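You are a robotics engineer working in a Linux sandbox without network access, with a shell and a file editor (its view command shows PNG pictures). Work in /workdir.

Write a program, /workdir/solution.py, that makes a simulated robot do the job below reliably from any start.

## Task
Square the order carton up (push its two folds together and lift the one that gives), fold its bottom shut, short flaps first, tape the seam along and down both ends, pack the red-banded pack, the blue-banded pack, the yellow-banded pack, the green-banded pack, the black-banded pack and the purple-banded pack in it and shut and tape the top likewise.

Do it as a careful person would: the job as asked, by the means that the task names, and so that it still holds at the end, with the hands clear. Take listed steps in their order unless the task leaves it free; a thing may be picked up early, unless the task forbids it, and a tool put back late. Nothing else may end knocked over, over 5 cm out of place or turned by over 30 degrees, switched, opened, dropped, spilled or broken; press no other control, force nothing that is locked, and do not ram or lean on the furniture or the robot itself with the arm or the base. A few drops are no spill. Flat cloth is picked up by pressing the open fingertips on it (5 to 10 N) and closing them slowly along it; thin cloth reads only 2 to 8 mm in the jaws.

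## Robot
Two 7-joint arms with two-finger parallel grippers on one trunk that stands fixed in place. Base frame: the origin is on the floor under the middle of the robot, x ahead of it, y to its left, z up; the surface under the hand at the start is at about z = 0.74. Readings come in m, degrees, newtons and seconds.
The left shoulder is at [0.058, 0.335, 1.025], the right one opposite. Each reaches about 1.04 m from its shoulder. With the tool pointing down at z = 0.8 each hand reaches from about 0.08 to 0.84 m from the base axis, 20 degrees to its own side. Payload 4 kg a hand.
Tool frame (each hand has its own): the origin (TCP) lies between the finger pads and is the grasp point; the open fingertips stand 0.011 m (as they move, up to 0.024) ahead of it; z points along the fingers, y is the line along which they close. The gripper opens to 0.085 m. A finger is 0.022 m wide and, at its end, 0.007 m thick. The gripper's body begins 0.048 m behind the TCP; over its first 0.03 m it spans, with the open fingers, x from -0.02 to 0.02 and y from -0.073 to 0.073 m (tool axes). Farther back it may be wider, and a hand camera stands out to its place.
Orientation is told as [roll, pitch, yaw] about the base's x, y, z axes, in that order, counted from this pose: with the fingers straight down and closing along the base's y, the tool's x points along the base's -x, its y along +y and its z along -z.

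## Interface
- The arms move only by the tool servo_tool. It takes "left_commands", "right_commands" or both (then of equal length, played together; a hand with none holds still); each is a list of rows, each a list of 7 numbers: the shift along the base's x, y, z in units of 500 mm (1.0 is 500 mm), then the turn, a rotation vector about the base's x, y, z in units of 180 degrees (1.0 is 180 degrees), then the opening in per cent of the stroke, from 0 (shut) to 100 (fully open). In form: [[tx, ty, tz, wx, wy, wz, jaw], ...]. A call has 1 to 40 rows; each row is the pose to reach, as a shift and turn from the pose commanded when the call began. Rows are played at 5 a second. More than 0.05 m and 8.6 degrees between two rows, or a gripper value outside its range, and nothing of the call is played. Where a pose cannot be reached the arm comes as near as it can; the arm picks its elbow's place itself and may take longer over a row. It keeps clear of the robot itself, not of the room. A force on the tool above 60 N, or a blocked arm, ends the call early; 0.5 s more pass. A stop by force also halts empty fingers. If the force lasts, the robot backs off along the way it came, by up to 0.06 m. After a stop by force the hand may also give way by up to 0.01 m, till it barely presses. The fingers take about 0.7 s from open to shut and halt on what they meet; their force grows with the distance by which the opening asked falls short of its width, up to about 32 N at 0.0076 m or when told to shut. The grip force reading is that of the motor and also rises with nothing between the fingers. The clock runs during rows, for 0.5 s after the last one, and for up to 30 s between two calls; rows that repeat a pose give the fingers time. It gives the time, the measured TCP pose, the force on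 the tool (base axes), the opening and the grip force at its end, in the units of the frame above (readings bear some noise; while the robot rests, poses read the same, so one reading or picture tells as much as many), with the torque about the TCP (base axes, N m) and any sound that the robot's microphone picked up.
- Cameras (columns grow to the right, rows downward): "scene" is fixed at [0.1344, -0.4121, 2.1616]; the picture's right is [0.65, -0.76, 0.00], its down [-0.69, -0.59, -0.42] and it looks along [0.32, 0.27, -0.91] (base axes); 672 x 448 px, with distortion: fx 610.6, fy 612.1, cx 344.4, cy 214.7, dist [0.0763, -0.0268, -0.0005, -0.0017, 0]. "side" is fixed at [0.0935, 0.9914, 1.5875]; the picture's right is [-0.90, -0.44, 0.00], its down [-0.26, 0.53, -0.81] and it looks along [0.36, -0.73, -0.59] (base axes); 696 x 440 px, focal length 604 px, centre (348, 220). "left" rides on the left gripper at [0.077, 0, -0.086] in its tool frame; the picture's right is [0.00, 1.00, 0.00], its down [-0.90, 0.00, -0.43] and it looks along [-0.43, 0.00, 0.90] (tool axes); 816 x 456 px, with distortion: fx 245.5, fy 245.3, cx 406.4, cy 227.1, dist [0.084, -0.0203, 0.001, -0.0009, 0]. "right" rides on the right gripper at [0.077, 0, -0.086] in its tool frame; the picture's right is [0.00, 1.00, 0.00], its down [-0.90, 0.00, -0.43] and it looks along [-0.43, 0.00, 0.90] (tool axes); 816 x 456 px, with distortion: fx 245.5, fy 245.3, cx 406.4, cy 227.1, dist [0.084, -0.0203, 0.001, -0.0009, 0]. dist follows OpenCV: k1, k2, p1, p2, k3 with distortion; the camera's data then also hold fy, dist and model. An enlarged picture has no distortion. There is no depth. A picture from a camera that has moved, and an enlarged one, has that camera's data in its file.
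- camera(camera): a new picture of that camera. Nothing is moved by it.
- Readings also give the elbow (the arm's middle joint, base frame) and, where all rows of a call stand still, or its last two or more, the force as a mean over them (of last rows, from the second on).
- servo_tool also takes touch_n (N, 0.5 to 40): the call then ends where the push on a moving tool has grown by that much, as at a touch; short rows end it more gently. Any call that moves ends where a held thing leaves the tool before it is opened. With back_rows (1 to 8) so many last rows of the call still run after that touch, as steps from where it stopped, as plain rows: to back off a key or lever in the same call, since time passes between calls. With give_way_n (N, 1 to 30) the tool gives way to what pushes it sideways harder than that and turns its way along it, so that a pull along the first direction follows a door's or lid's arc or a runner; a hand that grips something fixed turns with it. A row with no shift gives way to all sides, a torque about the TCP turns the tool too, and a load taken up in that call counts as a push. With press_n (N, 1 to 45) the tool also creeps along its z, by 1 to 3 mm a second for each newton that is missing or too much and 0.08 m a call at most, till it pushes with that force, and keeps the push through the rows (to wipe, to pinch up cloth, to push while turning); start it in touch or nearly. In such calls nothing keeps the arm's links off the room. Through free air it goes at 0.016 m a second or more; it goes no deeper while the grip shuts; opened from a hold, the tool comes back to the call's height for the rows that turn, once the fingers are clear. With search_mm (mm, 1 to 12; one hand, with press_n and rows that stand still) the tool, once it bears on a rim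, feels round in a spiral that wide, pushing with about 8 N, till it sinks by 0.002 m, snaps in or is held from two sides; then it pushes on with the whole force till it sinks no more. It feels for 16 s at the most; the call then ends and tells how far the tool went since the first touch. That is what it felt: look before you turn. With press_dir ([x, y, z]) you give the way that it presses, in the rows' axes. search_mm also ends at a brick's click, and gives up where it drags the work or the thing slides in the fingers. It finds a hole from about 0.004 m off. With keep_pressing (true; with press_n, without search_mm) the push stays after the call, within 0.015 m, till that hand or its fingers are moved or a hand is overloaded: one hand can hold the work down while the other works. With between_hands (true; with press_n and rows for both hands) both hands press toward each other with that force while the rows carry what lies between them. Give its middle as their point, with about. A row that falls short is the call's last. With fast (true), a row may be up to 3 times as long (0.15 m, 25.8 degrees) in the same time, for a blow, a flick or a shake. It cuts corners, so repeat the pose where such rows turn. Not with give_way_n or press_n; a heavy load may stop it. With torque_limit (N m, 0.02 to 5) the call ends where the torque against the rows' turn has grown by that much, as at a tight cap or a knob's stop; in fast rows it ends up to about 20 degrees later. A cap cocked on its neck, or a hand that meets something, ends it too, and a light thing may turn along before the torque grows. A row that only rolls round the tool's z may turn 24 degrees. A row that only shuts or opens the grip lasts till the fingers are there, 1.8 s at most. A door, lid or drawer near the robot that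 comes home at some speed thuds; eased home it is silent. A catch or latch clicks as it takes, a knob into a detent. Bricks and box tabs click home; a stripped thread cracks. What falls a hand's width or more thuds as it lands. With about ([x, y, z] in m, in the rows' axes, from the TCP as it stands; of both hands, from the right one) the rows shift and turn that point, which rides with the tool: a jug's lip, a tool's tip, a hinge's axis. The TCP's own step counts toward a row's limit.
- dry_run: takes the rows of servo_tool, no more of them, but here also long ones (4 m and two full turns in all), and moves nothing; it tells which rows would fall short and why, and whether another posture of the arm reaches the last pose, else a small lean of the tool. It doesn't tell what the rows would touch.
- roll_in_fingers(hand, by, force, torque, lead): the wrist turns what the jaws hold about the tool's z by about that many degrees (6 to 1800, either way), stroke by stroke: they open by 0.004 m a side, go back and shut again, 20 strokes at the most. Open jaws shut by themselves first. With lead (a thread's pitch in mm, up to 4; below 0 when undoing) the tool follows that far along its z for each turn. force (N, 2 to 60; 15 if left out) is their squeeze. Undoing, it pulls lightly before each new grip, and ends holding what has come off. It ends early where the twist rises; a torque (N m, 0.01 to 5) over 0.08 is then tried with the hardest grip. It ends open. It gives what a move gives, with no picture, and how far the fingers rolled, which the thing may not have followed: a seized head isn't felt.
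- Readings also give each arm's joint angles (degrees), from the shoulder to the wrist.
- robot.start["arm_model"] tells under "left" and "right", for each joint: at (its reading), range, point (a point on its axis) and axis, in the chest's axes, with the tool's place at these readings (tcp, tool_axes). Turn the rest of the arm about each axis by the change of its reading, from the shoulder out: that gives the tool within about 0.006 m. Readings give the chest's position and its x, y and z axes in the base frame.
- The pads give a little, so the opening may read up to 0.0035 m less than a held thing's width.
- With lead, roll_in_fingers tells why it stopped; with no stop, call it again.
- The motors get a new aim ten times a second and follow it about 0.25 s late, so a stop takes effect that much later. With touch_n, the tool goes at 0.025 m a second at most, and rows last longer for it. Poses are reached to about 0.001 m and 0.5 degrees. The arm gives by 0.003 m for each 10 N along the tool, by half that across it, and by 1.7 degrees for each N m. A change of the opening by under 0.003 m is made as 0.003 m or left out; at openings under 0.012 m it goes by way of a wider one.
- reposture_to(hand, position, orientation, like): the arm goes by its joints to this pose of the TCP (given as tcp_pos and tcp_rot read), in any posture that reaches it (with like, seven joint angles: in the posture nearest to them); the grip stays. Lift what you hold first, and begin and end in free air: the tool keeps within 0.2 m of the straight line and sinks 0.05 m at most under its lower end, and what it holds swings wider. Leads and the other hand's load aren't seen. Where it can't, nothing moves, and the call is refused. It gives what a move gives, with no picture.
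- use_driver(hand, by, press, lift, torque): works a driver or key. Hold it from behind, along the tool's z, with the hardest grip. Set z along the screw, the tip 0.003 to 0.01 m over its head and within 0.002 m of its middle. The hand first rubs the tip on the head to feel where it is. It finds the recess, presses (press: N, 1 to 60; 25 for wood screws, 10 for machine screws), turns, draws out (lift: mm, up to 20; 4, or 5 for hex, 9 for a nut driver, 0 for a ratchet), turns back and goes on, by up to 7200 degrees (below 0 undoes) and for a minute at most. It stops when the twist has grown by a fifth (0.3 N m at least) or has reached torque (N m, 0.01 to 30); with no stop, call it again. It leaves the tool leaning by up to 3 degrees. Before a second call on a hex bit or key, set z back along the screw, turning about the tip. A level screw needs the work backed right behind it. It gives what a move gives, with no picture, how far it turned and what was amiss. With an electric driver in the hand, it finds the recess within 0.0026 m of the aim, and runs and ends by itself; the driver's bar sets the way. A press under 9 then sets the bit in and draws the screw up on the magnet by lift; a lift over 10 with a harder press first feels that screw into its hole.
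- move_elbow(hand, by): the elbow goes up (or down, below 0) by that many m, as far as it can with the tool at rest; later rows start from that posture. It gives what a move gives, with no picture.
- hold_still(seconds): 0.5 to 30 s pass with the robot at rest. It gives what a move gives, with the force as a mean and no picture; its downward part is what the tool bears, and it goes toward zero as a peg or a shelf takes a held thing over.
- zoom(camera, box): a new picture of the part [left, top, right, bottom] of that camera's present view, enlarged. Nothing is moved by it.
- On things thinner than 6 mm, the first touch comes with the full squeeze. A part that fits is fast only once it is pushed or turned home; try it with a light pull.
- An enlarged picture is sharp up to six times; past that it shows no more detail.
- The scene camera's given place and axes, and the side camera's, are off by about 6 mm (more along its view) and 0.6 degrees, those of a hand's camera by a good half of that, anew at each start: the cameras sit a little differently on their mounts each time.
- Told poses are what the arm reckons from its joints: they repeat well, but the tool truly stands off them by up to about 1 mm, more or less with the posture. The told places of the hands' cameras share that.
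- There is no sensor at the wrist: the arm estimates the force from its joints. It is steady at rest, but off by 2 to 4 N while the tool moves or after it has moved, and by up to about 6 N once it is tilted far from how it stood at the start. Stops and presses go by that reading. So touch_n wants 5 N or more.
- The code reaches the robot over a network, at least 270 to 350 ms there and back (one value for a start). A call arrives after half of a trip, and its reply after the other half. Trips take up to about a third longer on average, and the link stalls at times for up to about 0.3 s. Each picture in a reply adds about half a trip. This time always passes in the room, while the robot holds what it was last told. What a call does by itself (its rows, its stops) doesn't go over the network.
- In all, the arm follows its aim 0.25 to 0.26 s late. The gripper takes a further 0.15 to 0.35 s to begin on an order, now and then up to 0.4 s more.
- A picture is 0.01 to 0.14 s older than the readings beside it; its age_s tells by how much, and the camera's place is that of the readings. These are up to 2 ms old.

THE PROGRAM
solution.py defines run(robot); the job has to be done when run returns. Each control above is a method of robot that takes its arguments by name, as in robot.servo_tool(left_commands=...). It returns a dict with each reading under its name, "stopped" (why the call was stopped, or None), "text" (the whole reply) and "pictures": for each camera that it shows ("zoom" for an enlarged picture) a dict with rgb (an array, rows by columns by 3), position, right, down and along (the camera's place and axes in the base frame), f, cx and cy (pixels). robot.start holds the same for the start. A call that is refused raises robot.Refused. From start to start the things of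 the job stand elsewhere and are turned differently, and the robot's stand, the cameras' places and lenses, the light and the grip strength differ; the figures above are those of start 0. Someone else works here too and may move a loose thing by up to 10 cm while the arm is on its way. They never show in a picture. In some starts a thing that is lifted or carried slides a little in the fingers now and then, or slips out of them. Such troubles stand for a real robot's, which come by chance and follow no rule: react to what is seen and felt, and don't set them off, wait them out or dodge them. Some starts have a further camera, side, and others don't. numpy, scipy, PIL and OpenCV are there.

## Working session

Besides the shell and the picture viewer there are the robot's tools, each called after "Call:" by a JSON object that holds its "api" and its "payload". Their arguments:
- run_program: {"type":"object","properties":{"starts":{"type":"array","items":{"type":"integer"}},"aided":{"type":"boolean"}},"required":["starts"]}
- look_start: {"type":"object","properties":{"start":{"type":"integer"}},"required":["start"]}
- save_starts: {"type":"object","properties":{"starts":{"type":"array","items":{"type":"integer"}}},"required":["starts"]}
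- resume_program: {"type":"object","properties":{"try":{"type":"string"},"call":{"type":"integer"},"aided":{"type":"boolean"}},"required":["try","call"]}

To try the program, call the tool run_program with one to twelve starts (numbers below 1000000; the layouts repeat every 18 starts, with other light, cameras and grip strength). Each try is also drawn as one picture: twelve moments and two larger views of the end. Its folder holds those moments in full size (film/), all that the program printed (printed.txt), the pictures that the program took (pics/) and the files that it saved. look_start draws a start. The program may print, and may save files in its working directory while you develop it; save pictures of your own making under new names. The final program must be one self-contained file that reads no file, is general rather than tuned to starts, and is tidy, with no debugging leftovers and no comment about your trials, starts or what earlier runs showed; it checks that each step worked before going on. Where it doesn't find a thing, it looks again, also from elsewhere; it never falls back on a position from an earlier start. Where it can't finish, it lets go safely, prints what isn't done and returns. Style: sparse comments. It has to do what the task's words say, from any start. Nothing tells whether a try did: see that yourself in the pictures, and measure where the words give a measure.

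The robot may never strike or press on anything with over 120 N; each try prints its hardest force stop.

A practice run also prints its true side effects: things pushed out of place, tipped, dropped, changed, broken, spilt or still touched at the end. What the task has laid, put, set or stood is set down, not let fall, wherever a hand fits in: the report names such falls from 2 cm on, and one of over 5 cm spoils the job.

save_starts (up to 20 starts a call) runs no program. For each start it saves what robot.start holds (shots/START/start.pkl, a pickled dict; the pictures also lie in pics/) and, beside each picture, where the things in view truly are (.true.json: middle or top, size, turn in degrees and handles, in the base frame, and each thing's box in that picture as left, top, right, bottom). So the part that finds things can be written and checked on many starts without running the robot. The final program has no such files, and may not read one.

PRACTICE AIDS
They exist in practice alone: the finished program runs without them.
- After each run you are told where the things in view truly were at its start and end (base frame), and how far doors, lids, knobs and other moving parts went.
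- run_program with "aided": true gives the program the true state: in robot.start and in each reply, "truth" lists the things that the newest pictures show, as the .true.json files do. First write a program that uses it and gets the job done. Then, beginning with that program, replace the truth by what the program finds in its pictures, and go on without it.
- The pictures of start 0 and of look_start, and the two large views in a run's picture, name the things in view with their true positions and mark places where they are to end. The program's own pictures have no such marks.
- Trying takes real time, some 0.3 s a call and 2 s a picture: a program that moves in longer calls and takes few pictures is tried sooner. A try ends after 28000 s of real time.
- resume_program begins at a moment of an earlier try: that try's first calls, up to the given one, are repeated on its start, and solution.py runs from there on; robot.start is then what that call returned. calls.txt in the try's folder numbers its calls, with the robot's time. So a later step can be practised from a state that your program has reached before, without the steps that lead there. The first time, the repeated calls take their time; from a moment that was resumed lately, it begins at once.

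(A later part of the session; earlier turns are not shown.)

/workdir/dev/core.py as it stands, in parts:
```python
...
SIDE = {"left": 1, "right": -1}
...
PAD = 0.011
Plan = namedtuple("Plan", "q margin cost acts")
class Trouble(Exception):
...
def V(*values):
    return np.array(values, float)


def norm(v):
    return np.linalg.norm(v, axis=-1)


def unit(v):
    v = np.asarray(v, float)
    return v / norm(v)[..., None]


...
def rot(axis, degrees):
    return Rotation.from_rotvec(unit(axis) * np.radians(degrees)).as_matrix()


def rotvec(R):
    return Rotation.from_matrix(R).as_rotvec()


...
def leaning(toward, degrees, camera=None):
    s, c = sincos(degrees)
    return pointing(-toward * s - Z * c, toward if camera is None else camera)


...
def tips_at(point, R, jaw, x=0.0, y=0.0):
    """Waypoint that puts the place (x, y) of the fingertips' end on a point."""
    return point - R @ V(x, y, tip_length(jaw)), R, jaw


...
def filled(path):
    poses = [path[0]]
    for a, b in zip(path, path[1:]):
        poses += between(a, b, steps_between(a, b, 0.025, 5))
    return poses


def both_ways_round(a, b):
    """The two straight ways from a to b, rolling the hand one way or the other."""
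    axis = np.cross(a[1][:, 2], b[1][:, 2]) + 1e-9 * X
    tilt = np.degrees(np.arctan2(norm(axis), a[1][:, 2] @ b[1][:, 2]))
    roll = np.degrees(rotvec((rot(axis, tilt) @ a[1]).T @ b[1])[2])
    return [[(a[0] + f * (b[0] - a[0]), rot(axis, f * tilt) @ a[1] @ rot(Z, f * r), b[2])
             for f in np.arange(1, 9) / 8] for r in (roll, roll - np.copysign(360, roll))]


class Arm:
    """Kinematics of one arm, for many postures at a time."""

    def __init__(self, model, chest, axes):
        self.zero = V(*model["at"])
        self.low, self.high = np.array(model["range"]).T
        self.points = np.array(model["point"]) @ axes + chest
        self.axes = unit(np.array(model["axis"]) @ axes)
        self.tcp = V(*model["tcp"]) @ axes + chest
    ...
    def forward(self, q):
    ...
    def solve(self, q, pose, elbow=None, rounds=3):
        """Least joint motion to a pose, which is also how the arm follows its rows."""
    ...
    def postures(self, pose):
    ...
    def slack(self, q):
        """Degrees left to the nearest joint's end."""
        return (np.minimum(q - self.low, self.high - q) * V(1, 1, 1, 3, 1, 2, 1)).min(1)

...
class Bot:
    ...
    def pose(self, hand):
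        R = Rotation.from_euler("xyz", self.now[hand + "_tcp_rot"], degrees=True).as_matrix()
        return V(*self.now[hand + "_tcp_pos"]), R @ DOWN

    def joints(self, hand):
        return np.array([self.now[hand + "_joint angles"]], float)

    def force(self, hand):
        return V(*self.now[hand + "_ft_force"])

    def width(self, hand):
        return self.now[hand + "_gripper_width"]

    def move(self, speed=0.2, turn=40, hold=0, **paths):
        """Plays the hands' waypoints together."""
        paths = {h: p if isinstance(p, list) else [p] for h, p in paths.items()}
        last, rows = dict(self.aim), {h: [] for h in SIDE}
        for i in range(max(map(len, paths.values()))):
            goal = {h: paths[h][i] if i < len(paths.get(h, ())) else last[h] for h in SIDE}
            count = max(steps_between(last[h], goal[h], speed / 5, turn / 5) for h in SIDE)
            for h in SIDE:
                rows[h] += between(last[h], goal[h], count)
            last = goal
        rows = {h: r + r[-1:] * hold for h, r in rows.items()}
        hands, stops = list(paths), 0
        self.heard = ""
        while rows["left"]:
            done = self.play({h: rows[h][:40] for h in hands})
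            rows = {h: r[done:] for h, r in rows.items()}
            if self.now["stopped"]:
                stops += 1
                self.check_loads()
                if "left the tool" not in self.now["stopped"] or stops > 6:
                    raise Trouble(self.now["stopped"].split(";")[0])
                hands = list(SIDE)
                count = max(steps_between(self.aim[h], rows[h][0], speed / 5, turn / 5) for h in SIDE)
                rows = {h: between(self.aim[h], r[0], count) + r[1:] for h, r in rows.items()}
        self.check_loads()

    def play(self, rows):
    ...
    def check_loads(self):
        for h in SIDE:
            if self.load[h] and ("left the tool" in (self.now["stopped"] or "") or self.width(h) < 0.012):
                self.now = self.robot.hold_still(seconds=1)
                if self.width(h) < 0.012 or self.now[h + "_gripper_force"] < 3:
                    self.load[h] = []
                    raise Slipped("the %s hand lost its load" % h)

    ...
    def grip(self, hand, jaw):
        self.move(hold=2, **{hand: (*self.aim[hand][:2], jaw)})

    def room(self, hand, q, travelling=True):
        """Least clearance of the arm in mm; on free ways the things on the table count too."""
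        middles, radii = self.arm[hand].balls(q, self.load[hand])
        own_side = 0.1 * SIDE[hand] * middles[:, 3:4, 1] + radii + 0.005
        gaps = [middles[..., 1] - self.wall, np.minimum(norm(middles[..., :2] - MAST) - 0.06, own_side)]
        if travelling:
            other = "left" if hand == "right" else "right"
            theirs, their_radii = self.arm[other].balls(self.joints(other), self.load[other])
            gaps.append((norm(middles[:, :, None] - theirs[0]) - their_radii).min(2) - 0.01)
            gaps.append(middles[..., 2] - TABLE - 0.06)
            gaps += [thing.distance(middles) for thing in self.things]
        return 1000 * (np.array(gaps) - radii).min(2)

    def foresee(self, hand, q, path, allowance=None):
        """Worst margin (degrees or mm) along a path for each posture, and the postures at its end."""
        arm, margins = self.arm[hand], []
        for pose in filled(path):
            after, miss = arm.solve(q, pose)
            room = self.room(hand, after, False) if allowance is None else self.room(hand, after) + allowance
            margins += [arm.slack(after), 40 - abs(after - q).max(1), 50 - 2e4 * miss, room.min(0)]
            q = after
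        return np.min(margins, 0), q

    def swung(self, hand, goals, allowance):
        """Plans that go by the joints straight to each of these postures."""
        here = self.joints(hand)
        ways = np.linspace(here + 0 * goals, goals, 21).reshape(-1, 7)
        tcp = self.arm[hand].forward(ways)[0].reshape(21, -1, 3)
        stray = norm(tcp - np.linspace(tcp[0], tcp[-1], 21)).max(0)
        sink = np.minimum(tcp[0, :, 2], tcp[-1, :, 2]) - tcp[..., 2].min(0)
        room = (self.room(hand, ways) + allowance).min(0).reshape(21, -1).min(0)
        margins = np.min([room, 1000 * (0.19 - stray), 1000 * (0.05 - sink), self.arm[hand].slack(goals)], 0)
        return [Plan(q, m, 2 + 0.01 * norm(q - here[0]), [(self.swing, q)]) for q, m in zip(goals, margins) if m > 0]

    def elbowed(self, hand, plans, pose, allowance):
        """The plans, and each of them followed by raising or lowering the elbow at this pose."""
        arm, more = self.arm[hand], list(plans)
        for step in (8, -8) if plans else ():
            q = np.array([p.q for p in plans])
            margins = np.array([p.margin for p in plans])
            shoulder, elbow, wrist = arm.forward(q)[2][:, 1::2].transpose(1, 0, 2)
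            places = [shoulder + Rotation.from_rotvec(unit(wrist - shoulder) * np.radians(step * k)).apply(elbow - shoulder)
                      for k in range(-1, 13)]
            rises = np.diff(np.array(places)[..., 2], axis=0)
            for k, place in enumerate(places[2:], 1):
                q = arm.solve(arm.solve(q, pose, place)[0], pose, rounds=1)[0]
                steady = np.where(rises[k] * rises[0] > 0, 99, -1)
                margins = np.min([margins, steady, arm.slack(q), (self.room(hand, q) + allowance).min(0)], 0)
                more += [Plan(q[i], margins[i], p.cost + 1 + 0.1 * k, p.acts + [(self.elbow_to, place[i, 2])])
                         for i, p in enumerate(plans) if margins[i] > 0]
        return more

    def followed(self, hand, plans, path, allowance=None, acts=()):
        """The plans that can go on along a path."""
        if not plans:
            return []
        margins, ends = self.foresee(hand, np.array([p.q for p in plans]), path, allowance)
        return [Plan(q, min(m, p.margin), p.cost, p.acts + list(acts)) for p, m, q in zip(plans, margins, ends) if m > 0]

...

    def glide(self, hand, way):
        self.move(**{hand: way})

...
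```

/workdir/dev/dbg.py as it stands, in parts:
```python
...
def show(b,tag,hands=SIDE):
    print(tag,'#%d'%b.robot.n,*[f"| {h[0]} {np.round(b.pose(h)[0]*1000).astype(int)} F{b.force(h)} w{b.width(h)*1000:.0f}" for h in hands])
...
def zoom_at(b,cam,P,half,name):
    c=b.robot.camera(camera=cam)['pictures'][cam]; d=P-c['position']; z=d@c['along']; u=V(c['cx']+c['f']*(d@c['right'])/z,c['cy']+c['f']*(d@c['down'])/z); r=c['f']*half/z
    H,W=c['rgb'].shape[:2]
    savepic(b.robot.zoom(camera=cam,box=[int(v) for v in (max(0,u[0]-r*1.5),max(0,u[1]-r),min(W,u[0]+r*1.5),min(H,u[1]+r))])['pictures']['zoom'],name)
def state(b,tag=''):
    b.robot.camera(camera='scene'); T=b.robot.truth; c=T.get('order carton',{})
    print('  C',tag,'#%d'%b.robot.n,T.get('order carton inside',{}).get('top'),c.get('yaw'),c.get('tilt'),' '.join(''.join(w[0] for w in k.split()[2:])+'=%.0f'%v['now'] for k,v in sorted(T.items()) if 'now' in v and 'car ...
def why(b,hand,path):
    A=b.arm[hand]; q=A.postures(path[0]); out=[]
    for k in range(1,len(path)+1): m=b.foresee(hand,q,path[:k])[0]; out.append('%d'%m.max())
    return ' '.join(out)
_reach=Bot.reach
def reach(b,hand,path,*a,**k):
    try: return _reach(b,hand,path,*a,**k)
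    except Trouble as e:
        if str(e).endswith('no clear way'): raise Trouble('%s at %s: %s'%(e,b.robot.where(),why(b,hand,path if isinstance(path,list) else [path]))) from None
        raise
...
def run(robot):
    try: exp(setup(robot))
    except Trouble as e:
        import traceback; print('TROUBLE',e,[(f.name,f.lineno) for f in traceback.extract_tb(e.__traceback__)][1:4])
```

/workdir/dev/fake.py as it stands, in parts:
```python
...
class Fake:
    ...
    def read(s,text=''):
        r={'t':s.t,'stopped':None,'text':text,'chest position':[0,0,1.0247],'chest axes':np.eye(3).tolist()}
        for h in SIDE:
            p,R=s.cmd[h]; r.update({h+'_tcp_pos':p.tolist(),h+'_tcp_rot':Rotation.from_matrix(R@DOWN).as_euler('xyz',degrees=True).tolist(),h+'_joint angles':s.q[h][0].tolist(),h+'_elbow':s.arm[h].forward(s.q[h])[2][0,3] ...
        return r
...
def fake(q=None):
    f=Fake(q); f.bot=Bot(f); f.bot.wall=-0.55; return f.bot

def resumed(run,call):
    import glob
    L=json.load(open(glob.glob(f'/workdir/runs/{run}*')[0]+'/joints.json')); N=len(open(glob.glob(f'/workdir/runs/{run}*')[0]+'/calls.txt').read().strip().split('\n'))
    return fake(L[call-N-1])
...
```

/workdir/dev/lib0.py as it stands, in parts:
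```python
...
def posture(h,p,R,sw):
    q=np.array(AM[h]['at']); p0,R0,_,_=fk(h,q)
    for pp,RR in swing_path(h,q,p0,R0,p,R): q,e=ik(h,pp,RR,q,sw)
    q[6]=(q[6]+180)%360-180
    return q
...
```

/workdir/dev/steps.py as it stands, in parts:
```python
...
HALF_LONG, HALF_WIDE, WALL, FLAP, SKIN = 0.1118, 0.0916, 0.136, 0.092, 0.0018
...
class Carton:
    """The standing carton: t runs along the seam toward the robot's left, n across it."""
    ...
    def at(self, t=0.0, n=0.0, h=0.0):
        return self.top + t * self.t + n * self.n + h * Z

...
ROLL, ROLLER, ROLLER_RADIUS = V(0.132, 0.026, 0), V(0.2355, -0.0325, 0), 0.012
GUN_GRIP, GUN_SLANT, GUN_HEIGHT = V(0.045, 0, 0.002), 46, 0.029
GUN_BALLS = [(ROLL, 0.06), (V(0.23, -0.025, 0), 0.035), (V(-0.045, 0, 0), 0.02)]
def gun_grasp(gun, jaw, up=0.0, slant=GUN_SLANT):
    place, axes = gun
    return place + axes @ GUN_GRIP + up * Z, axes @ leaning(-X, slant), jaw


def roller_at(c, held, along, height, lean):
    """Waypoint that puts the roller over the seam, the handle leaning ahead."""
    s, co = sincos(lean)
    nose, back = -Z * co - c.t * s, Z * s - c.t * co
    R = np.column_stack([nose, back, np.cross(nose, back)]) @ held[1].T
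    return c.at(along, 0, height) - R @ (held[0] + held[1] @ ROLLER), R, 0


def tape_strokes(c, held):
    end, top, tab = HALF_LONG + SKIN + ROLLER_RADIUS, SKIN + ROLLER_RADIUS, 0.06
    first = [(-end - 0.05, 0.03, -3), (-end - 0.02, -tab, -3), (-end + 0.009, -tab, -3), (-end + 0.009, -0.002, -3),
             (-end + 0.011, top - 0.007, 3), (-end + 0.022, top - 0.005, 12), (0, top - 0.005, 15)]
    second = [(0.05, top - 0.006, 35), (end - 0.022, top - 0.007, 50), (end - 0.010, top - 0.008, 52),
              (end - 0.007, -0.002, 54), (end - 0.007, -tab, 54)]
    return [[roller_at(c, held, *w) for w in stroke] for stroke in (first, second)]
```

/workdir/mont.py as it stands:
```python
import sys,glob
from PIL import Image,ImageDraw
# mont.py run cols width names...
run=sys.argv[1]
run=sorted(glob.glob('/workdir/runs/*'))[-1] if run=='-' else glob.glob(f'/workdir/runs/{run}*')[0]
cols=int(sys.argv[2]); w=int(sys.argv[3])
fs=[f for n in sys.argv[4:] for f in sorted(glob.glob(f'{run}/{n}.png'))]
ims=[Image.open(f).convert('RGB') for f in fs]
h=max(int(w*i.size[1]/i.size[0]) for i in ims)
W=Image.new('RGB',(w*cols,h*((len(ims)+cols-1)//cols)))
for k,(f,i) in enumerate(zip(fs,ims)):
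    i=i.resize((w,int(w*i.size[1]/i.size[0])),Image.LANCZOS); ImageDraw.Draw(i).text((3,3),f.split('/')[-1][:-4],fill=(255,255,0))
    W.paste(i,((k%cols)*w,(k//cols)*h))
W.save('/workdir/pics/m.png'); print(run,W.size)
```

Call:
{"api": "run_program", "payload": {"starts": [36], "aided": true}}

```text
start 36: the program ran to its end; ended at 57 s after 29 calls; force stops 0; side effects: order gun is still touched; picture: runs/036_start36/film.png
truly, at the start (base frame, m): order carton middle [0.595, 0.02, 0.742], turned -90.0 degrees; red-banded pack middle [0.457, 0.276, 0.765], turned 0.0 degrees; order carton inside top [0.533, 0.02, 0.833], turned -90.0 degrees; blue-banded pack middle [0.542, 0.276, 0.765], turned 0.0 degrees; yellow-banded pack middle [0.627, 0.276, 0.765], turned 0.0 degrees; green-banded pack middle [0.712, 0.276, 0.765], turned 0.0 degrees; black-banded pack middle [0.515, -0.51, 0.765], turned 90.0 degrees; purple-banded pack middle [0.725, -0.51, 0.765], turned 90.0 degrees; order carton back bottom flap middle [0.481, -0.16, 0.752], turned to 0.0 degrees (shut 90.0, open 0.0); order carton back wall middle [0.595, -0.16, 0.752], turned to 178.0 degrees (shut 90.0, open 0.0); order carton front bottom flap middle [0.481, 0.02, 0.742], turned to 0.0 degrees (shut 90.0, open 0.0); order carton left bottom flap middle [0.485, 0.04, 0.749], turned to 0.0 degrees (shut 90.0, open 0.0); order carton left wall middle [0.595, 0.04, 0.749], turned to 2.0 degrees (shut 90.0, open 0.0); order carton back top flap middle [0.709, -0.16, 0.752], turned to 0.0 degrees (shut 90.0, open 0.0); red tape gun middle [0.594, -0.374, 0.769], turned 0.0 degrees
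truly, at the end (base frame, m): order carton middle [0.595, 0.02, 0.742], turned -90.0 degrees; red-banded pack middle [0.457, 0.276, 0.765], turned 0.0 degrees; order carton inside top [0.533, 0.02, 0.833], turned -90.0 degrees; blue-banded pack middle [0.542, 0.276, 0.765], turned 0.0 degrees; yellow-banded pack middle [0.627, 0.276, 0.765], turned 0.0 degrees; green-banded pack middle [0.712, 0.276, 0.765], turned 0.0 degrees; black-banded pack middle [0.515, -0.51, 0.765], turned 90.0 degrees; purple-banded pack middle [0.725, -0.51, 0.765], turned 90.0 degrees; red tape gun middle [0.596, -0.375, 0.909], turned 0.0 degrees; order carton back bottom flap middle [0.481, -0.16, 0.752], turned to 0.0 degrees (shut 90.0, open 0.0); order carton right bottom flap middle [0.485, -0.18, 0.745], turned to -0.0 degrees (shut 90.0, open 0.0); order carton back wall middle [0.595, -0.16, 0.752], turned to 178.0 degrees (shut 90.0, open 0.0); order carton right wall middle [0.595, -0.18, 0.745], turned to 2.0 degrees (shut 90.0, open 0.0); order carton front bottom flap middle [0.481, 0.02, 0.742], turned to 0.0 degrees (shut 90.0, open 0.0); order carton back top flap middle [0.709, -0.16, 0.752], turned to 0.0 degrees (shut 90.0, open 0.0); order carton left bottom flap middle [0.485, 0.04, 0.749], turned to 0.0 degrees (shut 90.0, open 0.0)
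truly, parts that move: order carton back bottom flap turns from 90 (shut) to 0 (open) degrees: 0 at the start, 0 to 0 on the way, 0 at the end; order carton back wall turns from 90 (shut) to 0 (open) degrees: 178 at the start, 178 to 178 on the way, 178 at the end; order carton front bottom flap turns from 90 (shut) to 0 (open) degrees: 0 at the start, 0 to 0 on the way, 0 at the end; order carton left bottom flap turns from 90 (shut) to 0 (open) degrees: 0 at the start, 0 to 0 on the way, 0 at the end; order carton left wall turns from 90 (shut) to 0 (open) degrees: 2 at the start, 2 to 2 on the way, 2 at the end; order carton back top flap turns from 90 (shut) to 0 (open) degrees: 0 at the start, 0 to 0 on the way, 0 at the end; order carton front top flap turns from 90 (shut) to 0 (open) degrees: 0 at the start, 0 to 0 on the way, 0 at the end; order carton right bottom flap turns from 90 (shut) to 0 (open) degrees: -0 at the start, -0 to -0 on the way, -0 at the end
  elbow right 0.007 [  4  18 -32  82  10  82 144]
  elbow right -0.008 [  13   23   31  122  -61   20 -112]
  elbow right -0.01 [  20   25   40  123  -70   24 -103]
down [0.594, -0.374, 0.769] 0.0 0 [0.5, -0.392, 0.769] [-1.  -1.2  2.1] 0.0513
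32 [-1.   0.1 -0.5] [0.12, -0.1, 0.01]
36 [-1.5  0.1  0.8] [0.07, -0.17, 0.01]
40 [-2.8 -0.3 -0.7] [0.18, -0.31, -0.05]
44 [-2.  -0.7  0.5] [0.14, -0.1, 0.01]
up [0.596, -0.375, 0.909] 0.0 14 [0.506, -0.392, 0.932] [-2.3 -0.4 -4. ] 0.0219
shaken [0.596, -0.375, 0.909] 0.0 14 [0.506, -0.392, 0.932] [-1.   0.5 -3.8] 0.0219
```

```bash
cd /workdir && python3 mont.py - 3 520 s0 s1 s2
```

```text
/workdir/runs/036_start36 (1560, 288)
```

View /workdir/pics/m.png

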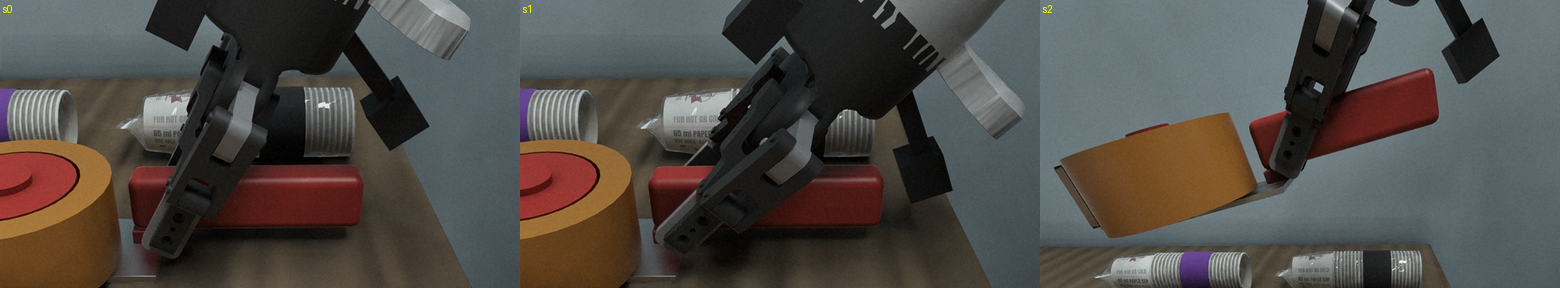

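```bash
cd /workdir
sed -i 's/V(0.045, 0, 0.002), 46, 0.029/V(0.045, 0, 0.002), 44, 0.029/' dev/steps.py && cat > dev/e1.py <<'E'
def exp(b):
    c=Carton((0.593,0.004),51,0.967,0.07); b.things=[c]; t,n=c.t,c.n
    gun=(V(0.5,-0.392,0.769),np.eye(3))
    b.reach('right',[gun_grasp(gun,60,0.12),gun_grasp(gun,60),gun_grasp(gun,0,0.27)]); b.move(0.1,right=gun_grasp(gun,60)); b.grip('right',0)
    p,R=b.pose('right'); held=(R.T@(gun[0]-p),R.T@gun[1]); b.load['right']=[(*(held[0]+held[1]@m),r) for m,r in GUN_BALLS]
    b.move(0.12,right=gun_grasp(gun,0,0.27))
    def h1(h): return tips_at(c.at(0.08,0,SKIN+h),leaning(t,30),100,-PAD)
    def h2(h): return tips_at(c.at(0.05,0.072,SKIN+h),leaning(unit(t+n),32),0,-PAD)
    over=[h1(0.02),h2(0.02)]
    b.reach('left',[h1(0.09),h1(0)]+over+[h2(0)]); b.move(0.08,left=h1(-0.002)); show(b,'h1')
    A,B=tape_strokes(c,held)
    b.reach('right',A+B); b.move(0.1,right=A[1]); state(b); b.move(0.02,hold=2,right=A[2]); show(b,'stick'); b.move(0.05,25,right=A[3:]); show(b,'mid'); state(b)
    b.move(0.12,left=over); state(b); b.move(0.05,left=h2(-0.001)); show(b,'h2')
    b.move(0.05,25,right=B[:2]); show(b,'edge'); b.move(0.04,25,right=B[2:]); show(b,'down'); print(b.heard); state(b)
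    zoom_at(b,'side',c.at(0.11,0,-0.02),0.09,'s0')
    for lam in (48,44,40,36,32):
        b.move(0.04,15,hold=2,right=roller_at(c,held,0.1186+(54-lam)*0.0004,-0.055,lam)); print(lam,b.heard,b.force('right'),b.width('right'))
    zoom_at(b,'side',c.at(0.11,0,-0.02),0.09,'s1')
    b.move(0.04,right=roller_at(c,held,0.16,-0.055,32)); print(b.heard,b.force('right'))
    zoom_at(b,'side',c.at(0.11,0,-0.02),0.09,'s2')
E
dev/off dev/e1.py "resumed('029',108)"; ./mk2 < dev/e1.py
```

```text
TROUBLE the right arm finds no clear way at exp:12: 39 33 33 33 33 33 33 30 24 23 21 18
{'arms': (248, 'exp:4'), 'hands': (167, 'exp:4'), 'y': (-462, 'exp:4'), 'lim': (15, 'exp:6'), 'mast': (246, 'exp:10')} ['re:exp:4'] 21
```

```bash
cd /workdir && python3 - <<'E'
import re
s=open('dev/dbg.py').read()
s=s.replace("    return ' '.join(out)\n","""    q=b.joints(hand); w={}
    for i,pose in enumerate(filled([b.aim[hand]]+both_ways_round(b.aim[hand],path[0])[0])):
        q2,miss=A.solve(q,pose)
        for k,v in zip(['slack','jump','miss','wall','mast','other','table']+list('ABCDEFGHIJK'),[A.slack(q2)[0],40-abs(q2-q).max(),50-2e4*miss[0],*b.room(hand,q2)[:,0]]):
            if v<w.get(k,(10,))[0]: w[k]=(int(v),i)+((q2[0].round().astype(int).tolist(),) if k=='slack' else ())
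        q=q2
    return ' '.join(out)+' direct %s of %d then %d'%(w,i,b.foresee(hand,q,path)[0][0])
""")
open('dev/dbg.py','w').write(s)
E
dev/off dev/e1.py "resumed('029',108)"
```

```text
TROUBLE the right arm finds no clear way at exp:12: 39 33 33 33 33 33 33 30 24 23 21 18 direct {'slack': (-123, 32, [20, 42, 52, 45, -75, 85, -298])} of 32 then -151
{'arms': (248, 'exp:4'), 'hands': (167, 'exp:4'), 'y': (-462, 'exp:4'), 'lim': (15, 'exp:6'), 'mast': (246, 'exp:10')} ['re:exp:4'] 21
```

```bash
cd /workdir && python3 - <<'E'
s=open('dev/dbg.py').read()
i=s.index("    q=b.joints(hand); w={}"); j=s.index("_reach=")
s=s[:i]+"""    for way in both_ways_round(b.aim[hand],path[0]):
        q=b.joints(hand); w={}
        for i,pose in enumerate(filled([b.aim[hand]]+way)):
            q2,miss=A.solve(q,pose)
            for k,v in zip(['slack','jump','miss','wall','mast','other','table']+list('ABCDEFGHIJK'),[A.slack(q2)[0],40-abs(q2-q).max(),50-2e4*miss[0],*b.room(hand,q2)[:,0]]):
                if v<w.get(k,(10,))[0]: w[k]=(int(v),i)+((q2[0].round().astype(int).tolist(),) if k=='slack' else ())
            q=q2
        out.append('| %s of %d then %d'%(w,i,b.foresee(hand,q,path)[0][0]))
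    return ' '.join(out)
"""+s[j:]
open('dev/dbg.py','w').write(s)
E
dev/off dev/e1.py "resumed('029',108)"
```

```text
TROUBLE the right arm finds no clear way at exp:12: 39 33 33 33 33 33 33 30 24 23 21 18 | {'slack': (-123, 32, [20, 42, 52, 45, -75, 85, -298])} of 32 then -151 | {'A': (-40, 34)} of 48 then -18
{'arms': (248, 'exp:4'), 'hands': (167, 'exp:4'), 'y': (-462, 'exp:4'), 'lim': (15, 'exp:6'), 'mast': (246, 'exp:10')} ['re:exp:4'] 21
```

```bash
cd /workdir && sed -i "s/b.reach('right',A+B); b.move(0.1,right=A\[1\])/b.reach('right',[shifted(A[0],-0.14*n)]+A+B); b.move(0.1,right=A[:2])/" dev/e1.py; dev/off dev/e1.py "resumed('029',108)"; cat > dev/t3.py <<'E'
exec(open('dev/fake.py').read())
b=resumed('029',108); A=b.arm['right']
def swing(q):
    S,E,W=A.forward(q)[2][:,1::2].transpose(1,0,2); u=unit(W-S); up=unit(Z-u*u[:,2:]); e=E-S
    return np.degrees(np.arctan2((e*np.cross(up,u)).sum(1),(e*up).sum(1))),E
gun=(V(0.5,-0.3,0.769),np.eye(3))
p,R,_=gun_grasp(gun,0); held=(R.T@(gun[0]-p),R.T@gun[1])
for top in (0.967,0.881):
 for cxy in ((0.55,0.0),(0.62,0.0),(0.55,0.08),(0.62,0.08)):
  for yaw in (40,50,60):
    c=Carton(cxy,yaw,top,0.07); a,bb=tape_strokes(c,held)
    q=A.postures(a[0]); q=q[(q[:,5]>0)&(q[:,1]>0)]; s,E=swing(q); m,e=b.foresee('right',q,a+bb); o=np.argsort(s)
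    print(top,cxy,yaw,' '.join('%d:%d'%(s[i].round(),m[i]) for i in o if m[i]>0))
E
python3 dev/t3.py
```

```text
TROUBLE the right arm finds no clear way at exp:12: 39 35 33 33 33 33 33 33 27 24 22 21 17 | {'slack': (-104, 32, [19, 31, 56, 68, -71, 89, -280])} of 32 then -148 | {'A': (-25, 28)} of 48 then -70
{'arms': (248, 'exp:4'), 'hands': (167, 'exp:4'), 'y': (-462, 'exp:4'), 'lim': (15, 'exp:6'), 'mast': (246, 'exp:10')} ['re:exp:4'] 21
0.967 (0.55, 0.0) 40 -50:7 -40:12 -30:12 -20:12 -10:12 0:11
0.967 (0.55, 0.0) 50 -50:16 -40:17 -30:17 -20:17 -10:17 0:17
0.967 (0.55, 0.0) 60 -70:10 -60:18 -50:18 -40:18 -30:18 -20:18 -10:18 0:18 10:18 20:12
0.967 (0.62, 0.0) 40 -60:10 -50:13 -40:13 -30:12 -20:11 -10:10
0.967 (0.62, 0.0) 50 -80:10 -70:18 -60:18 -50:18 -40:17 -30:17 -20:16 -10:15
0.967 (0.62, 0.0) 60 
0.967 (0.55, 0.08) 40 -80:5 -70:6 -60:6 -50:7 -40:7 -30:7 -20:7 -10:6
0.967 (0.55, 0.08) 50 -80:11 -70:11 -60:11 -50:12 -40:12 -30:12 -20:12
0.967 (0.55, 0.08) 60 -80:16 -70:16 -60:17 -50:17 -40:17 -30:17 -20:14
0.967 (0.62, 0.08) 40 -80:8 -70:8 -60:8 -50:7 -40:7 -30:7 -20:6 -10:5
0.967 (0.62, 0.08) 50 -80:13 -70:13 -60:13 -50:12 -40:12 -30:11 -20:10
0.967 (0.62, 0.08) 60 
0.881 (0.55, 0.0) 40 -40:8 -30:7
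0.881 (0.55, 0.0) 50 -50:5 -40:11
0.881 (0.55, 0.0) 60 
0.881 (0.62, 0.0) 40 -50:9 -40:7
0.881 (0.62, 0.0) 50 -60:12 -50:11
0.881 (0.62, 0.0) 60 -80:17 -70:16
0.881 (0.55, 0.08) 40 -60:4 -50:4 -40:4 -30:3
0.881 (0.55, 0.08) 50 -80:7 -70:7 -60:7 -50:7 -40:7
0.881 (0.55, 0.08) 60 -80:11 -70:11 -60:11 -50:5
0.881 (0.62, 0.08) 40 -80:6 -70:5 -60:5 -50:5 -40:4 -30:3
0.881 (0.62, 0.08) 50 -80:9 -70:9 -60:8 -50:8
0.881 (0.62, 0.08) 60 -80:13 -70:12 -59:11
```

```bash
cd /workdir && cat > dev/t3.py <<'E'
exec(open('dev/fake.py').read())
b=resumed('029',108); A=b.arm['right']
def swing(q):
    S,E,W=A.forward(q)[2][:,1::2].transpose(1,0,2); u=unit(W-S); up=unit(Z-u*u[:,2:]); e=E-S
    return np.degrees(np.arctan2((e*np.cross(up,u)).sum(1),(e*up).sum(1))),E
for gxy,cxy in (((0.5,-0.392),(0.593,0.0)),((0.6,-0.3),(0.6,0.05)),((0.5,-0.24),(0.56,0.08))):
  gun=(V(*gxy,0.769),np.eye(3)); b.wall=gxy[1]-0.25
  p,R,_=gun_grasp(gun,0); held=(R.T@(gun[0]-p),R.T@gun[1]); b.load['right']=[(*(held[0]+held[1]@m),r) for m,r in GUN_BALLS]
  for yaw,top in ((48,0.967),(48,0.881)):
    c=Carton(cxy,yaw,top,0.07); a,bb=tape_strokes(c,held); b.things=[c]
    path=[gun_grasp(gun,60),gun_grasp(gun,0,0.27)]+a+bb
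    q=A.postures(path[0]); s,E=swing(q); Q=[q]; M=[]
    for k in range(1,len(path)):
        m,e=b.foresee('right',Q[-1],path[k-1:k+1]); Q.append(e); M.append(m)
    M=np.array(M); print(gxy,cxy,top)
    for i in np.argsort(-M.min(0))[:3]: print('  ',M[:,i].min().round(),M[:,i].argmin(),*[f"{int(swing(Q[k][i:i+1])[0][0])} {swing(Q[k][i:i+1])[1][0,1]:.2f} {Q[k][i,4:].round().astype(int)}" for k in (0,1,2,-1)],swing(Q[-1][i:i+1])[1][0].round(2))
E
python3 dev/t3.py
```

```text
(0.5, -0.392) (0.593, 0.0) 0.967
   -69.0 0 -60 -0.66 [150  62  73] -36 -0.52 [ 71  29 125] -47 -0.44 [15 62 29] -17 -0.12 [ 92  75 -65] [ 0.17 -0.12  1.37]
   -69.0 12 -10 -0.45 [-176   49   13] -11 -0.40 [-169  -12    1] -22 -0.38 [-194  -62 -138] -3 -0.11 [ -96  -63 -244] [ 0.11 -0.11  1.38]
   -70.0 12 0 -0.40 [-167   51    0] -17 -0.43 [-145  -14  -23] -30 -0.41 [-184  -62 -143] -8 -0.12 [ -93  -68 -245] [ 0.14 -0.12  1.38]
(0.5, -0.392) (0.593, 0.0) 0.881
   -69.0 9 70 -0.11 [ 44 -87 114] 66 -0.09 [ 92 -77  86] 66 -0.15 [  80  -93 -105] 114 0.03 [  96  -51 -127] [-0.14  0.03  0.95]
   -69.0 0 -60 -0.66 [150  62  73] -36 -0.52 [ 71  29 125] -44 -0.46 [14 48 31] 2 -0.06 [ 89  58 -79] [ 0.09 -0.06  1.34]
   -70.0 9 70 -0.11 [ 43 -87 114] 64 -0.09 [ 94 -74  86] 65 -0.15 [  81  -92 -104] 115 0.03 [  97  -52 -127] [-0.14  0.03  0.95]
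(0.6, -0.3) (0.6, 0.05) 0.967
   13.0 12 30 -0.15 [ 28 -40 131] -11 -0.38 [ 46  19 134] -21 -0.36 [-11  61  37] 3 -0.08 [ 77  58 -57] [ 0.08 -0.08  1.36]
   0.0 0 -40 -0.50 [143  49  55] -21 -0.43 [ 64  26 121] -36 -0.39 [ 6 61 29] -7 -0.08 [ 85  67 -59] [ 0.13 -0.08  1.36]
   -0.0 12 20 -0.20 [ 19 -36 146] -5 -0.35 [ 31  16 148] -9 -0.33 [-25  63  43] 16 -0.07 [ 67  48 -53] [ 0.03 -0.07  1.35]
(0.6, -0.3) (0.6, 0.05) 0.881
   -29.0 12 -40 -0.50 [143  49  55] -21 -0.43 [ 64  26 121] -34 -0.41 [ 4 46 33] 19 -0.02 [ 73  44 -68] [ 0.02 -0.02  1.31]
   -37.0 0 -50 -0.54 [140  55  65] -35 -0.48 [ 77  38 112] -47 -0.44 [21 48 23] -2 -0.04 [ 88  62 -72] [ 0.12 -0.04  1.32]
   -65.0 9 70 -0.02 [ 45 -64  90] 63 -0.06 [ 93 -60  64] 61 -0.14 [  84  -86 -109] 107 0.04 [ 107  -46 -138] [-0.14  0.04  0.99]
(0.5, -0.24) (0.56, 0.08) 0.967
   11.0 12 -40 -0.43 [142  68  38] -11 -0.38 [ 65  26 106] -35 -0.39 [ 8 55 24] -11 -0.06 [ 84  74 -57] [ 0.13 -0.06  1.34]
   11.0 12 -30 -0.38 [146  62  30] -4 -0.35 [ 55  21 114] -21 -0.36 [-10  55  34] 0 -0.06 [ 76  66 -56] [ 0.08 -0.06  1.35]
   -15.0 12 -20 -0.33 [150  56  20] -1 -0.33 [ 49  18 120] -6 -0.32 [-27  58  43] 14 -0.06 [ 64  55 -51] [ 0.02 -0.06  1.34]
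(0.5, -0.24) (0.56, 0.08) 0.881
   -7.0 12 -40 -0.43 [142  68  38] -11 -0.38 [ 65  26 106] -34 -0.41 [ 8 41 27] 9 -0.02 [ 74  56 -66] [ 0.04 -0.02  1.31]
   -32.0 0 -50 -0.46 [140  74  47] -30 -0.46 [79 44 95] -47 -0.44 [27 43 14] -10 -0.02 [ 88  72 -69] [ 0.13 -0.02  1.3 ]
   -68.0 9 80 0.05 [ 43 -71  83] 75 0.00 [ 96 -64  61] 66 -0.09 [  82  -88 -108] 117 0.03 [ 107  -56 -146] [-0.14  0.03  0.95]
```

```bash
cd /workdir && cp dev/core.py dev/core_v1.py && python3 - <<'E'
s=open('dev/core.py').read()
i=s.index("def both_ways_round"); j=s.index("class Arm:")
s=s[:i]+'''def free_ways(a, b):
    """Ways from a to b: straight or bowed, rolling the hand one way round or the other."""
    axis = np.cross(a[1][:, 2], b[1][:, 2]) + 1e-9 * X
    tilt = np.degrees(np.arctan2(norm(axis), a[1][:, 2] @ b[1][:, 2]))
    roll = np.degrees(rotvec((rot(axis, tilt) @ a[1]).T @ b[1])[2])
    return [[(a[0] + f * (b[0] - a[0]) + np.sin(np.pi * f) * bow, rot(axis, f * tilt) @ a[1] @ rot(Z, f * r), b[2])
             for f in np.arange(1, 9) / 8]
            for bow in (0 * Z, V(-0.02, 0, 0.1), V(-0.1, 0, 0.04)) for r in (roll, roll - np.copysign(360, roll))]


def merit(plan):
    return min(plan.margin, 20) - plan.cost


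def thinned(plans):
    """The best plan for each posture."""
    return list({tuple(np.round(p.q / 15)): p for p in sorted(plans, key=merit)}.values())


'''+s[j:]
s=s.replace("own_side = 0.1 * SIDE[hand] * middles[:, 3:4, 1] + radii + 0.005","own_side = 0.25 * (SIDE[hand] * middles[:, 3:4, 1] + 0.05) + radii")
s=s.replace("""                         for i, p in enumerate(plans) if margins[i] > 0]
        return more""","""                         for i, p in enumerate(plans) if margins[i] > 0 and abs(place[i, 2] - elbow[i, 2]) > 0.004]
        return thinned(more)""")
i=s.index("    def followed("); j=s.index("    def glide(")
s=s[:i]+'''    def followed(self, hand, plans, path, allowance=None, acts=(), cost=0):
        """The plans that can go on along a path."""
        if not plans:
            return []
        margins, ends = self.foresee(hand, np.array([p.q for p in plans]), path, allowance)
        return [Plan(q, min(m, p.margin), p.cost + cost, p.acts + list(acts))
                for p, m, q in zip(plans, margins, ends) if m > 0]

    def travelled(self, hand, plans, start, goal, effort, allowance=None):
        """The plans, carried on through free air; more effort brings in the elbow and longer ways."""
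        ways = free_ways(start, goal)[:1 if effort < 2 else 2 if allowance is None else 6]
        if effort >= 2:
            plans = self.elbowed(hand, plans, start, allowance)
        plans = thinned([p for i, way in enumerate(ways)
                         for p in self.followed(hand, plans, [start] + way, allowance, [(self.glide, way)], 0.3 * i)])
        return self.elbowed(hand, plans, goal, allowance) if effort else plans

    def plans(self, hand, paths, effort):
        """Ways to the first path from which all the paths can be run."""
        arm, here, start, goal = self.arm[hand], self.joints(hand), self.aim[hand], paths[0][0]
        goals = arm.postures(goal)
        allowance = np.maximum(0, 16 - np.minimum(self.room(hand, here), self.room(hand, goals).max(1, keepdims=True)))
        plans = [Plan(here[0], 99, 0, [])] if effort < 4 else self.swung(hand, arm.postures(start), allowance)
        plans = self.swung(hand, goals, allowance) if effort == 3 else self.travelled(hand, plans, start, goal, effort, allowance)
        plans = self.followed(hand, plans, paths[0], acts=[None])
        for before, path in zip(paths, paths[1:]):
            plans = self.followed(hand, self.travelled(hand, plans, before[-1], path[0], effort + 1), path)
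        return [p._replace(acts=p.acts[:p.acts.index(None)]) for p in plans]

    def reach(self, hand, *paths):
        """Goes through free air to the first path's start, in a posture that suits all the paths."""
        paths = [p if isinstance(p, list) else [p] for p in paths]
        efforts = [0, 1, 2, 3, 4]
        for _ in range(4):
            found = []
            for effort in efforts:
                if not (any(p.margin > 9 for p, _ in found) or found and effort > 2 and self.load[hand]):
                    found += [(p, effort) for p in self.plans(hand, paths, effort)]
            if not found:
                break
            best, effort = max(found, key=lambda f: merit(f[0]))
            try:
                for act, what in best.acts:
                    act(hand, what)
            except self.robot.Refused:
                efforts.remove(effort)
                continue
            if best.acts[-1][0] != self.glide:
                self.glide(hand, paths[0][0])
            if self.foresee(hand, self.joints(hand), paths[0])[0][0] > min(4, best.margin / 2):
                return
        raise Trouble("the %s arm finds no clear way" % hand)

    def ease(self, hand, path):
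        """Moves the elbow, with the hand at rest, if the path needs it."""
        plans = self.elbowed(hand, [Plan(self.joints(hand)[0], 99, 0, [])], self.aim[hand], None)
        plans = self.followed(hand, plans, [self.aim[hand]] + path)
        if not plans:
            raise Trouble("the %s arm cannot go on" % hand)
        aim = self.aim[hand]
        for act, what in max(plans, key=merit).acts:
            act(hand, what)
            self.glide(hand, aim)

'''+s[j:]
s=s.replace("""    def room(self, hand, q, travelling=True):""","""    def room(self, hand, q, travelling=True):""")
s=s.replace("""            room = self.room(hand, after, False) if allowance is None else self.room(hand, after) + allowance
            margins += [arm.slack(after), 40 - abs(after - q).max(1), 50 - 2e4 * miss, room.min(0)]
""","""            margins += [self.margin(hand, after, allowance), 40 - abs(after - q).max(1), 50 - 2e4 * miss]
""")
s=s.replace("""    def foresee(self""","""    def margin(self, hand, q, allowance):
        room = self.room(hand, q, False) if allowance is None else self.room(hand, q) + allowance
        return np.minimum(self.arm[hand].slack(q), room.min(0))

    def foresee(self""")
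s=s.replace("margins = np.min([margins, steady, arm.slack(q), (self.room(hand, q) + allowance).min(0)], 0)","margins = np.min([margins, steady, self.margin(hand, q, allowance)], 0)")
s=s.replace("""        room = (self.room(hand, ways) + allowance).min(0).reshape(21, -1).min(0)
        margins = np.min([room, 1000 * (0.19 - stray), 1000 * (0.05 - sink), self.arm[hand].slack(goals)], 0)""","""        room = self.margin(hand, ways, allowance).reshape(21, -1)[1:].min(0)
        margins = np.min([room, 1000 * (0.19 - stray), 1000 * (0.05 - sink)], 0)""")
open('dev/core.py','w').write(s)
s=open('dev/dbg.py').read()
s=s.replace("both_ways_round(b.aim[hand],path[0]):","free_ways(b.aim[hand],path[0])[:2]:")
open('dev/dbg.py','w').write(s)
E
cat > dev/e1.py <<'E'
def exp(b):
    c=Carton((0.593,0.004),51,0.967,0.07); b.things=[c]; t,n=c.t,c.n; b.wall=-0.6
    gun=(V(0.5,-0.392,0.769),np.eye(3))
    p,R,_=gun_grasp(gun,0); held=(R.T@(gun[0]-p),R.T@gun[1]); A,B=tape_strokes(c,held)
    b.reach('right',[gun_grasp(gun,60,0.12),gun_grasp(gun,60),gun_grasp(gun,0,0.27)],A,A[-1:]+B); b.move(0.1,right=gun_grasp(gun,60)); b.grip('right',0)
    b.load['right']=[(*(held[0]+held[1]@m),r) for m,r in GUN_BALLS]
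    b.move(0.12,right=gun_grasp(gun,0,0.27))
    def h1(h): return tips_at(c.at(0.08,0,SKIN+h),leaning(t,30),100,-PAD)
    def h2(h): return tips_at(c.at(0.05,0.072,SKIN+h),leaning(unit(t+n),32),0,-PAD)
    over=[h1(0.02),h2(0.02)]
    b.reach('left',[h1(0.09),h1(0)]+over+[h2(0)]); b.move(0.08,left=h1(-0.002)); show(b,'h1'); c.reach=0
    b.reach('right',A,A[-1:]+B); b.move(0.1,right=A[1]); state(b); b.move(0.02,hold=2,right=A[2]); show(b,'stick'); b.move(0.05,25,right=A[3:]); show(b,'mid'); state(b)
    b.ease('right',B); show(b,'eased')
    b.move(0.12,left=over); state(b); b.move(0.05,left=h2(-0.001)); show(b,'h2')
    b.move(0.05,25,right=B[:2]); show(b,'edge'); b.move(0.04,25,right=B[2:]); show(b,'down'); print(b.heard); state(b)
    zoom_at(b,'side',c.at(0.11,0,-0.02),0.09,'s0')
    for lam in (48,44,40,36,32):
        b.move(0.04,15,hold=2,right=roller_at(c,held,0.1186+(54-lam)*0.0004,-0.055,lam)); print(lam,b.heard,b.force('right'),b.width('right'))
    zoom_at(b,'side',c.at(0.11,0,-0.02),0.09,'s1')
    b.move(0.04,right=roller_at(c,held,0.16,-0.055,32)); print(b.heard,b.force('right'))
    zoom_at(b,'side',c.at(0.11,0,-0.02),0.09,'s2')
E
time dev/off dev/e1.py "resumed('029',108)"; ./mk2 < dev/e1.py
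```

```text
{'arms': (70, 'exp:14'), 'hands': (-6, 'exp:15'), 'y': (-462, 'exp:5'), 'lim': (16, 'exp:7'), 'mast': (38, 'exp:15')} ['re:exp:5'] 63
real	0m3.177s
user	0m3.290s
sys	0m0.075s
```

Call:
{"api": "resume_program", "payload": {"try": "029_start0", "call": 107, "aided": true}}

```text
start 0: the program crashed; ended at 217 s after 16 calls; force stops 0; side effects: order carton back bottom is still touched; order gun is still touched; picture: runs/037_start0/film.png
truly, at the start (base frame, m): order carton middle [0.595, 0.02, 0.742], turned -90.0 degrees; red-banded pack middle [0.457, 0.276, 0.765], turned 0.0 degrees; order carton inside top [0.533, 0.02, 0.833], turned -90.0 degrees; blue-banded pack middle [0.542, 0.276, 0.765], turned 0.0 degrees; yellow-banded pack middle [0.627, 0.276, 0.765], turned 0.0 degrees; green-banded pack middle [0.712, 0.276, 0.765], turned 0.0 degrees; black-banded pack middle [0.515, -0.51, 0.765], turned 90.0 degrees; purple-banded pack middle [0.725, -0.51, 0.765], turned 90.0 degrees; order carton back bottom flap middle [0.481, -0.16, 0.752], turned to 0.0 degrees (shut 90.0, open 0.0); order carton back wall middle [0.595, -0.16, 0.752], turned to 178.0 degrees (shut 90.0, open 0.0); red tape gun middle [0.594, -0.374, 0.769], turned 0.0 degrees; order carton left bottom flap middle [0.485, 0.04, 0.749], turned to 0.0 degrees (shut 90.0, open 0.0); order carton left wall middle [0.595, 0.04, 0.749], turned to 2.0 degrees (shut 90.0, open 0.0); order carton front bottom flap middle [0.481, 0.02, 0.742], turned to 0.0 degrees (shut 90.0, open 0.0); order carton back top flap middle [0.709, -0.16, 0.752], turned to 0.0 degrees (shut 90.0, open 0.0); order carton left top flap middle [0.705, 0.04, 0.749],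 turned to 0.0 degrees (shut 90.0, open 0.0)
truly, at the end (base frame, m): order carton middle [0.535, -0.067, 0.899], turned -39.0 degrees; red-banded pack middle [0.457, 0.276, 0.765], turned 0.0 degrees; order carton inside top [0.593, 0.004, 0.961], turned -39.0 degrees; blue-banded pack middle [0.542, 0.276, 0.765], turned 0.0 degrees; yellow-banded pack middle [0.627, 0.276, 0.765], turned 0.0 degrees; green-banded pack middle [0.712, 0.276, 0.765], turned 0.0 degrees; black-banded pack middle [0.515, -0.51, 0.765], turned 90.0 degrees; purple-banded pack middle [0.725, -0.51, 0.765], turned 90.0 degrees; order carton left bottom flap middle [0.543, 0.044, 0.963], turned to 90.0 degrees (shut 90.0, open 0.0); red tape gun middle [0.604, -0.001, 1.131], turned -25.0 degrees; order carton left wall middle [0.509, 0.073, 0.899], turned to 88.4 degrees (shut 90.0, open 0.0); order carton back bottom flap middle [0.626, 0.037, 0.967], turned to 90.2 degrees (shut 90.0, open 0.0); order carton front bottom flap middle [0.564, -0.032, 0.967], turned to 90.2 degrees (shut 90.0, open 0.0); order carton back wall middle [0.655, 0.072, 0.899], turned to 91.6 degrees (shut 90.0, open 0.0); order carton right bottom flap middle [0.647, -0.039, 0.963], turned to 90.0 degrees (shut 90.0, open 0.0); order carton left top flap middle [0.509, 0.073, 0.789], turned to 0.0 degrees (shut 90.0, open 0.0)
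truly, parts that move: order carton back bottom flap turns from 90 (shut) to 0 (open) degrees: 0 at the start, 0 to 90.3 on the way, 90.2 at the end; order carton back wall turns from 90 (shut) to 0 (open) degrees: 178 at the start, 91.6 to 178 on the way, 91.6 at the end; order carton left bottom flap turns from 90 (shut) to 0 (open) degrees: 0 at the start, 0 to 90 on the way, 90 at the end; order carton left wall turns from 90 (shut) to 0 (open) degrees: 2 at the start, 2 to 88.4 on the way, 88.4 at the end; order carton front bottom flap turns from 90 (shut) to 0 (open) degrees: 0 at the start, 0 to 90.3 on the way, 90.2 at the end; order carton back top flap turns from 90 (shut) to 0 (open) degrees: 0 at the start, 0 to 0 on the way, 0 at the end; order carton left top flap turns from 90 (shut) to 0 (open) degrees: 0 at the start, 0 to 0 on the way, 0 at the end; order carton right bottom flap turns from 90 (shut) to 0 (open) degrees: 88.5 at the start, 88.5 to 90 on the way, 90 at the end
  elbow right -0.007 [  10   26   30  137 -137   32  -35]
h1 #8 | l [521  63 982] F[ 0.5  0.5 17.5] w88 | r [ 544 -392 1041] F[-0.9  1.2 -4.8] w22
  C  #11 [0.594, 0.005, 0.961] -39.0 90 bbf=90 fbf=90 ftf=2 lbf=90 lw=88 rbf=90
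stick #12 | l [521  64 981] F[-0.5  0.5 16.7] w88 | r [ 718 -101 1096] F[ 3.1 -2.4 -4.8] w22
mid #13 | l [522  63 981] F[ 0.6 -0.5 15.7] w88 | r [ 577   14 1174] F[0.4 0.5 3.7] w22
  C  #14 [0.594, 0.006, 0.961] -39.0 90 bbf=90 fbf=90 ftf=2 lbf=90 lw=88 rbf=90
eased #14 | l [522  63 981] F[ 0.6 -0.5 15.7] w88 | r [ 577   14 1174] F[0.4 0.5 3.7] w22
  #15 servo ['stopped in row 3 (left hand): the held thing left the tool; the commanded pose is now the measured one']
Traceback (most recent call last):
  File "solution.py", line 602, in run
    try: exp(setup(robot))
         ~~~^^^^^^^^^^^^^^
  File "solution.py", line 618, in exp
    b.move(0.12,left=over); state(b); b.move(0.05,left=h2(-0.001)); show(b,'h2')
    ~~~~~~^^^^^^^^^^^^^^^^
  File "solution.py", line 236, in move
    if "left the tool" not in self.now["stopped"] or stops > 6:
       ^^^^^^^^^^^^^^^^^^^^^^^^^^^^^^^^^^^^^^^^^^
TypeError: argument of type 'NoneType' is not iterable
```

```bash
cd /workdir && python3 - <<'E'
s=open('dev/core.py').read()
s=s.replace('''            if self.now["stopped"]:
                stops += 1
                self.check_loads()
                if "left the tool" not in self.now["stopped"] or stops > 6:
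                    raise Trouble(self.now["stopped"].split(";")[0])
''','''            stopped = self.now["stopped"]
            self.check_loads()
            if stopped:
                stops += 1
                if "left the tool" not in stopped or stops > 6:
                    raise Trouble(stopped.split(";")[0])
''').replace('''count) + r[1:] for h, r in rows.items()}
        self.check_loads()
''','''count) + r[1:] for h, r in rows.items()}
''').replace('''("left the tool" in (self.now["stopped"] or "") or''','''(h + " hand): the held thing left" in (self.now["stopped"] or "") or''')
open('dev/core.py','w').write(s)
E
./mk2 < dev/e1.py
```

```text
(no output)
```

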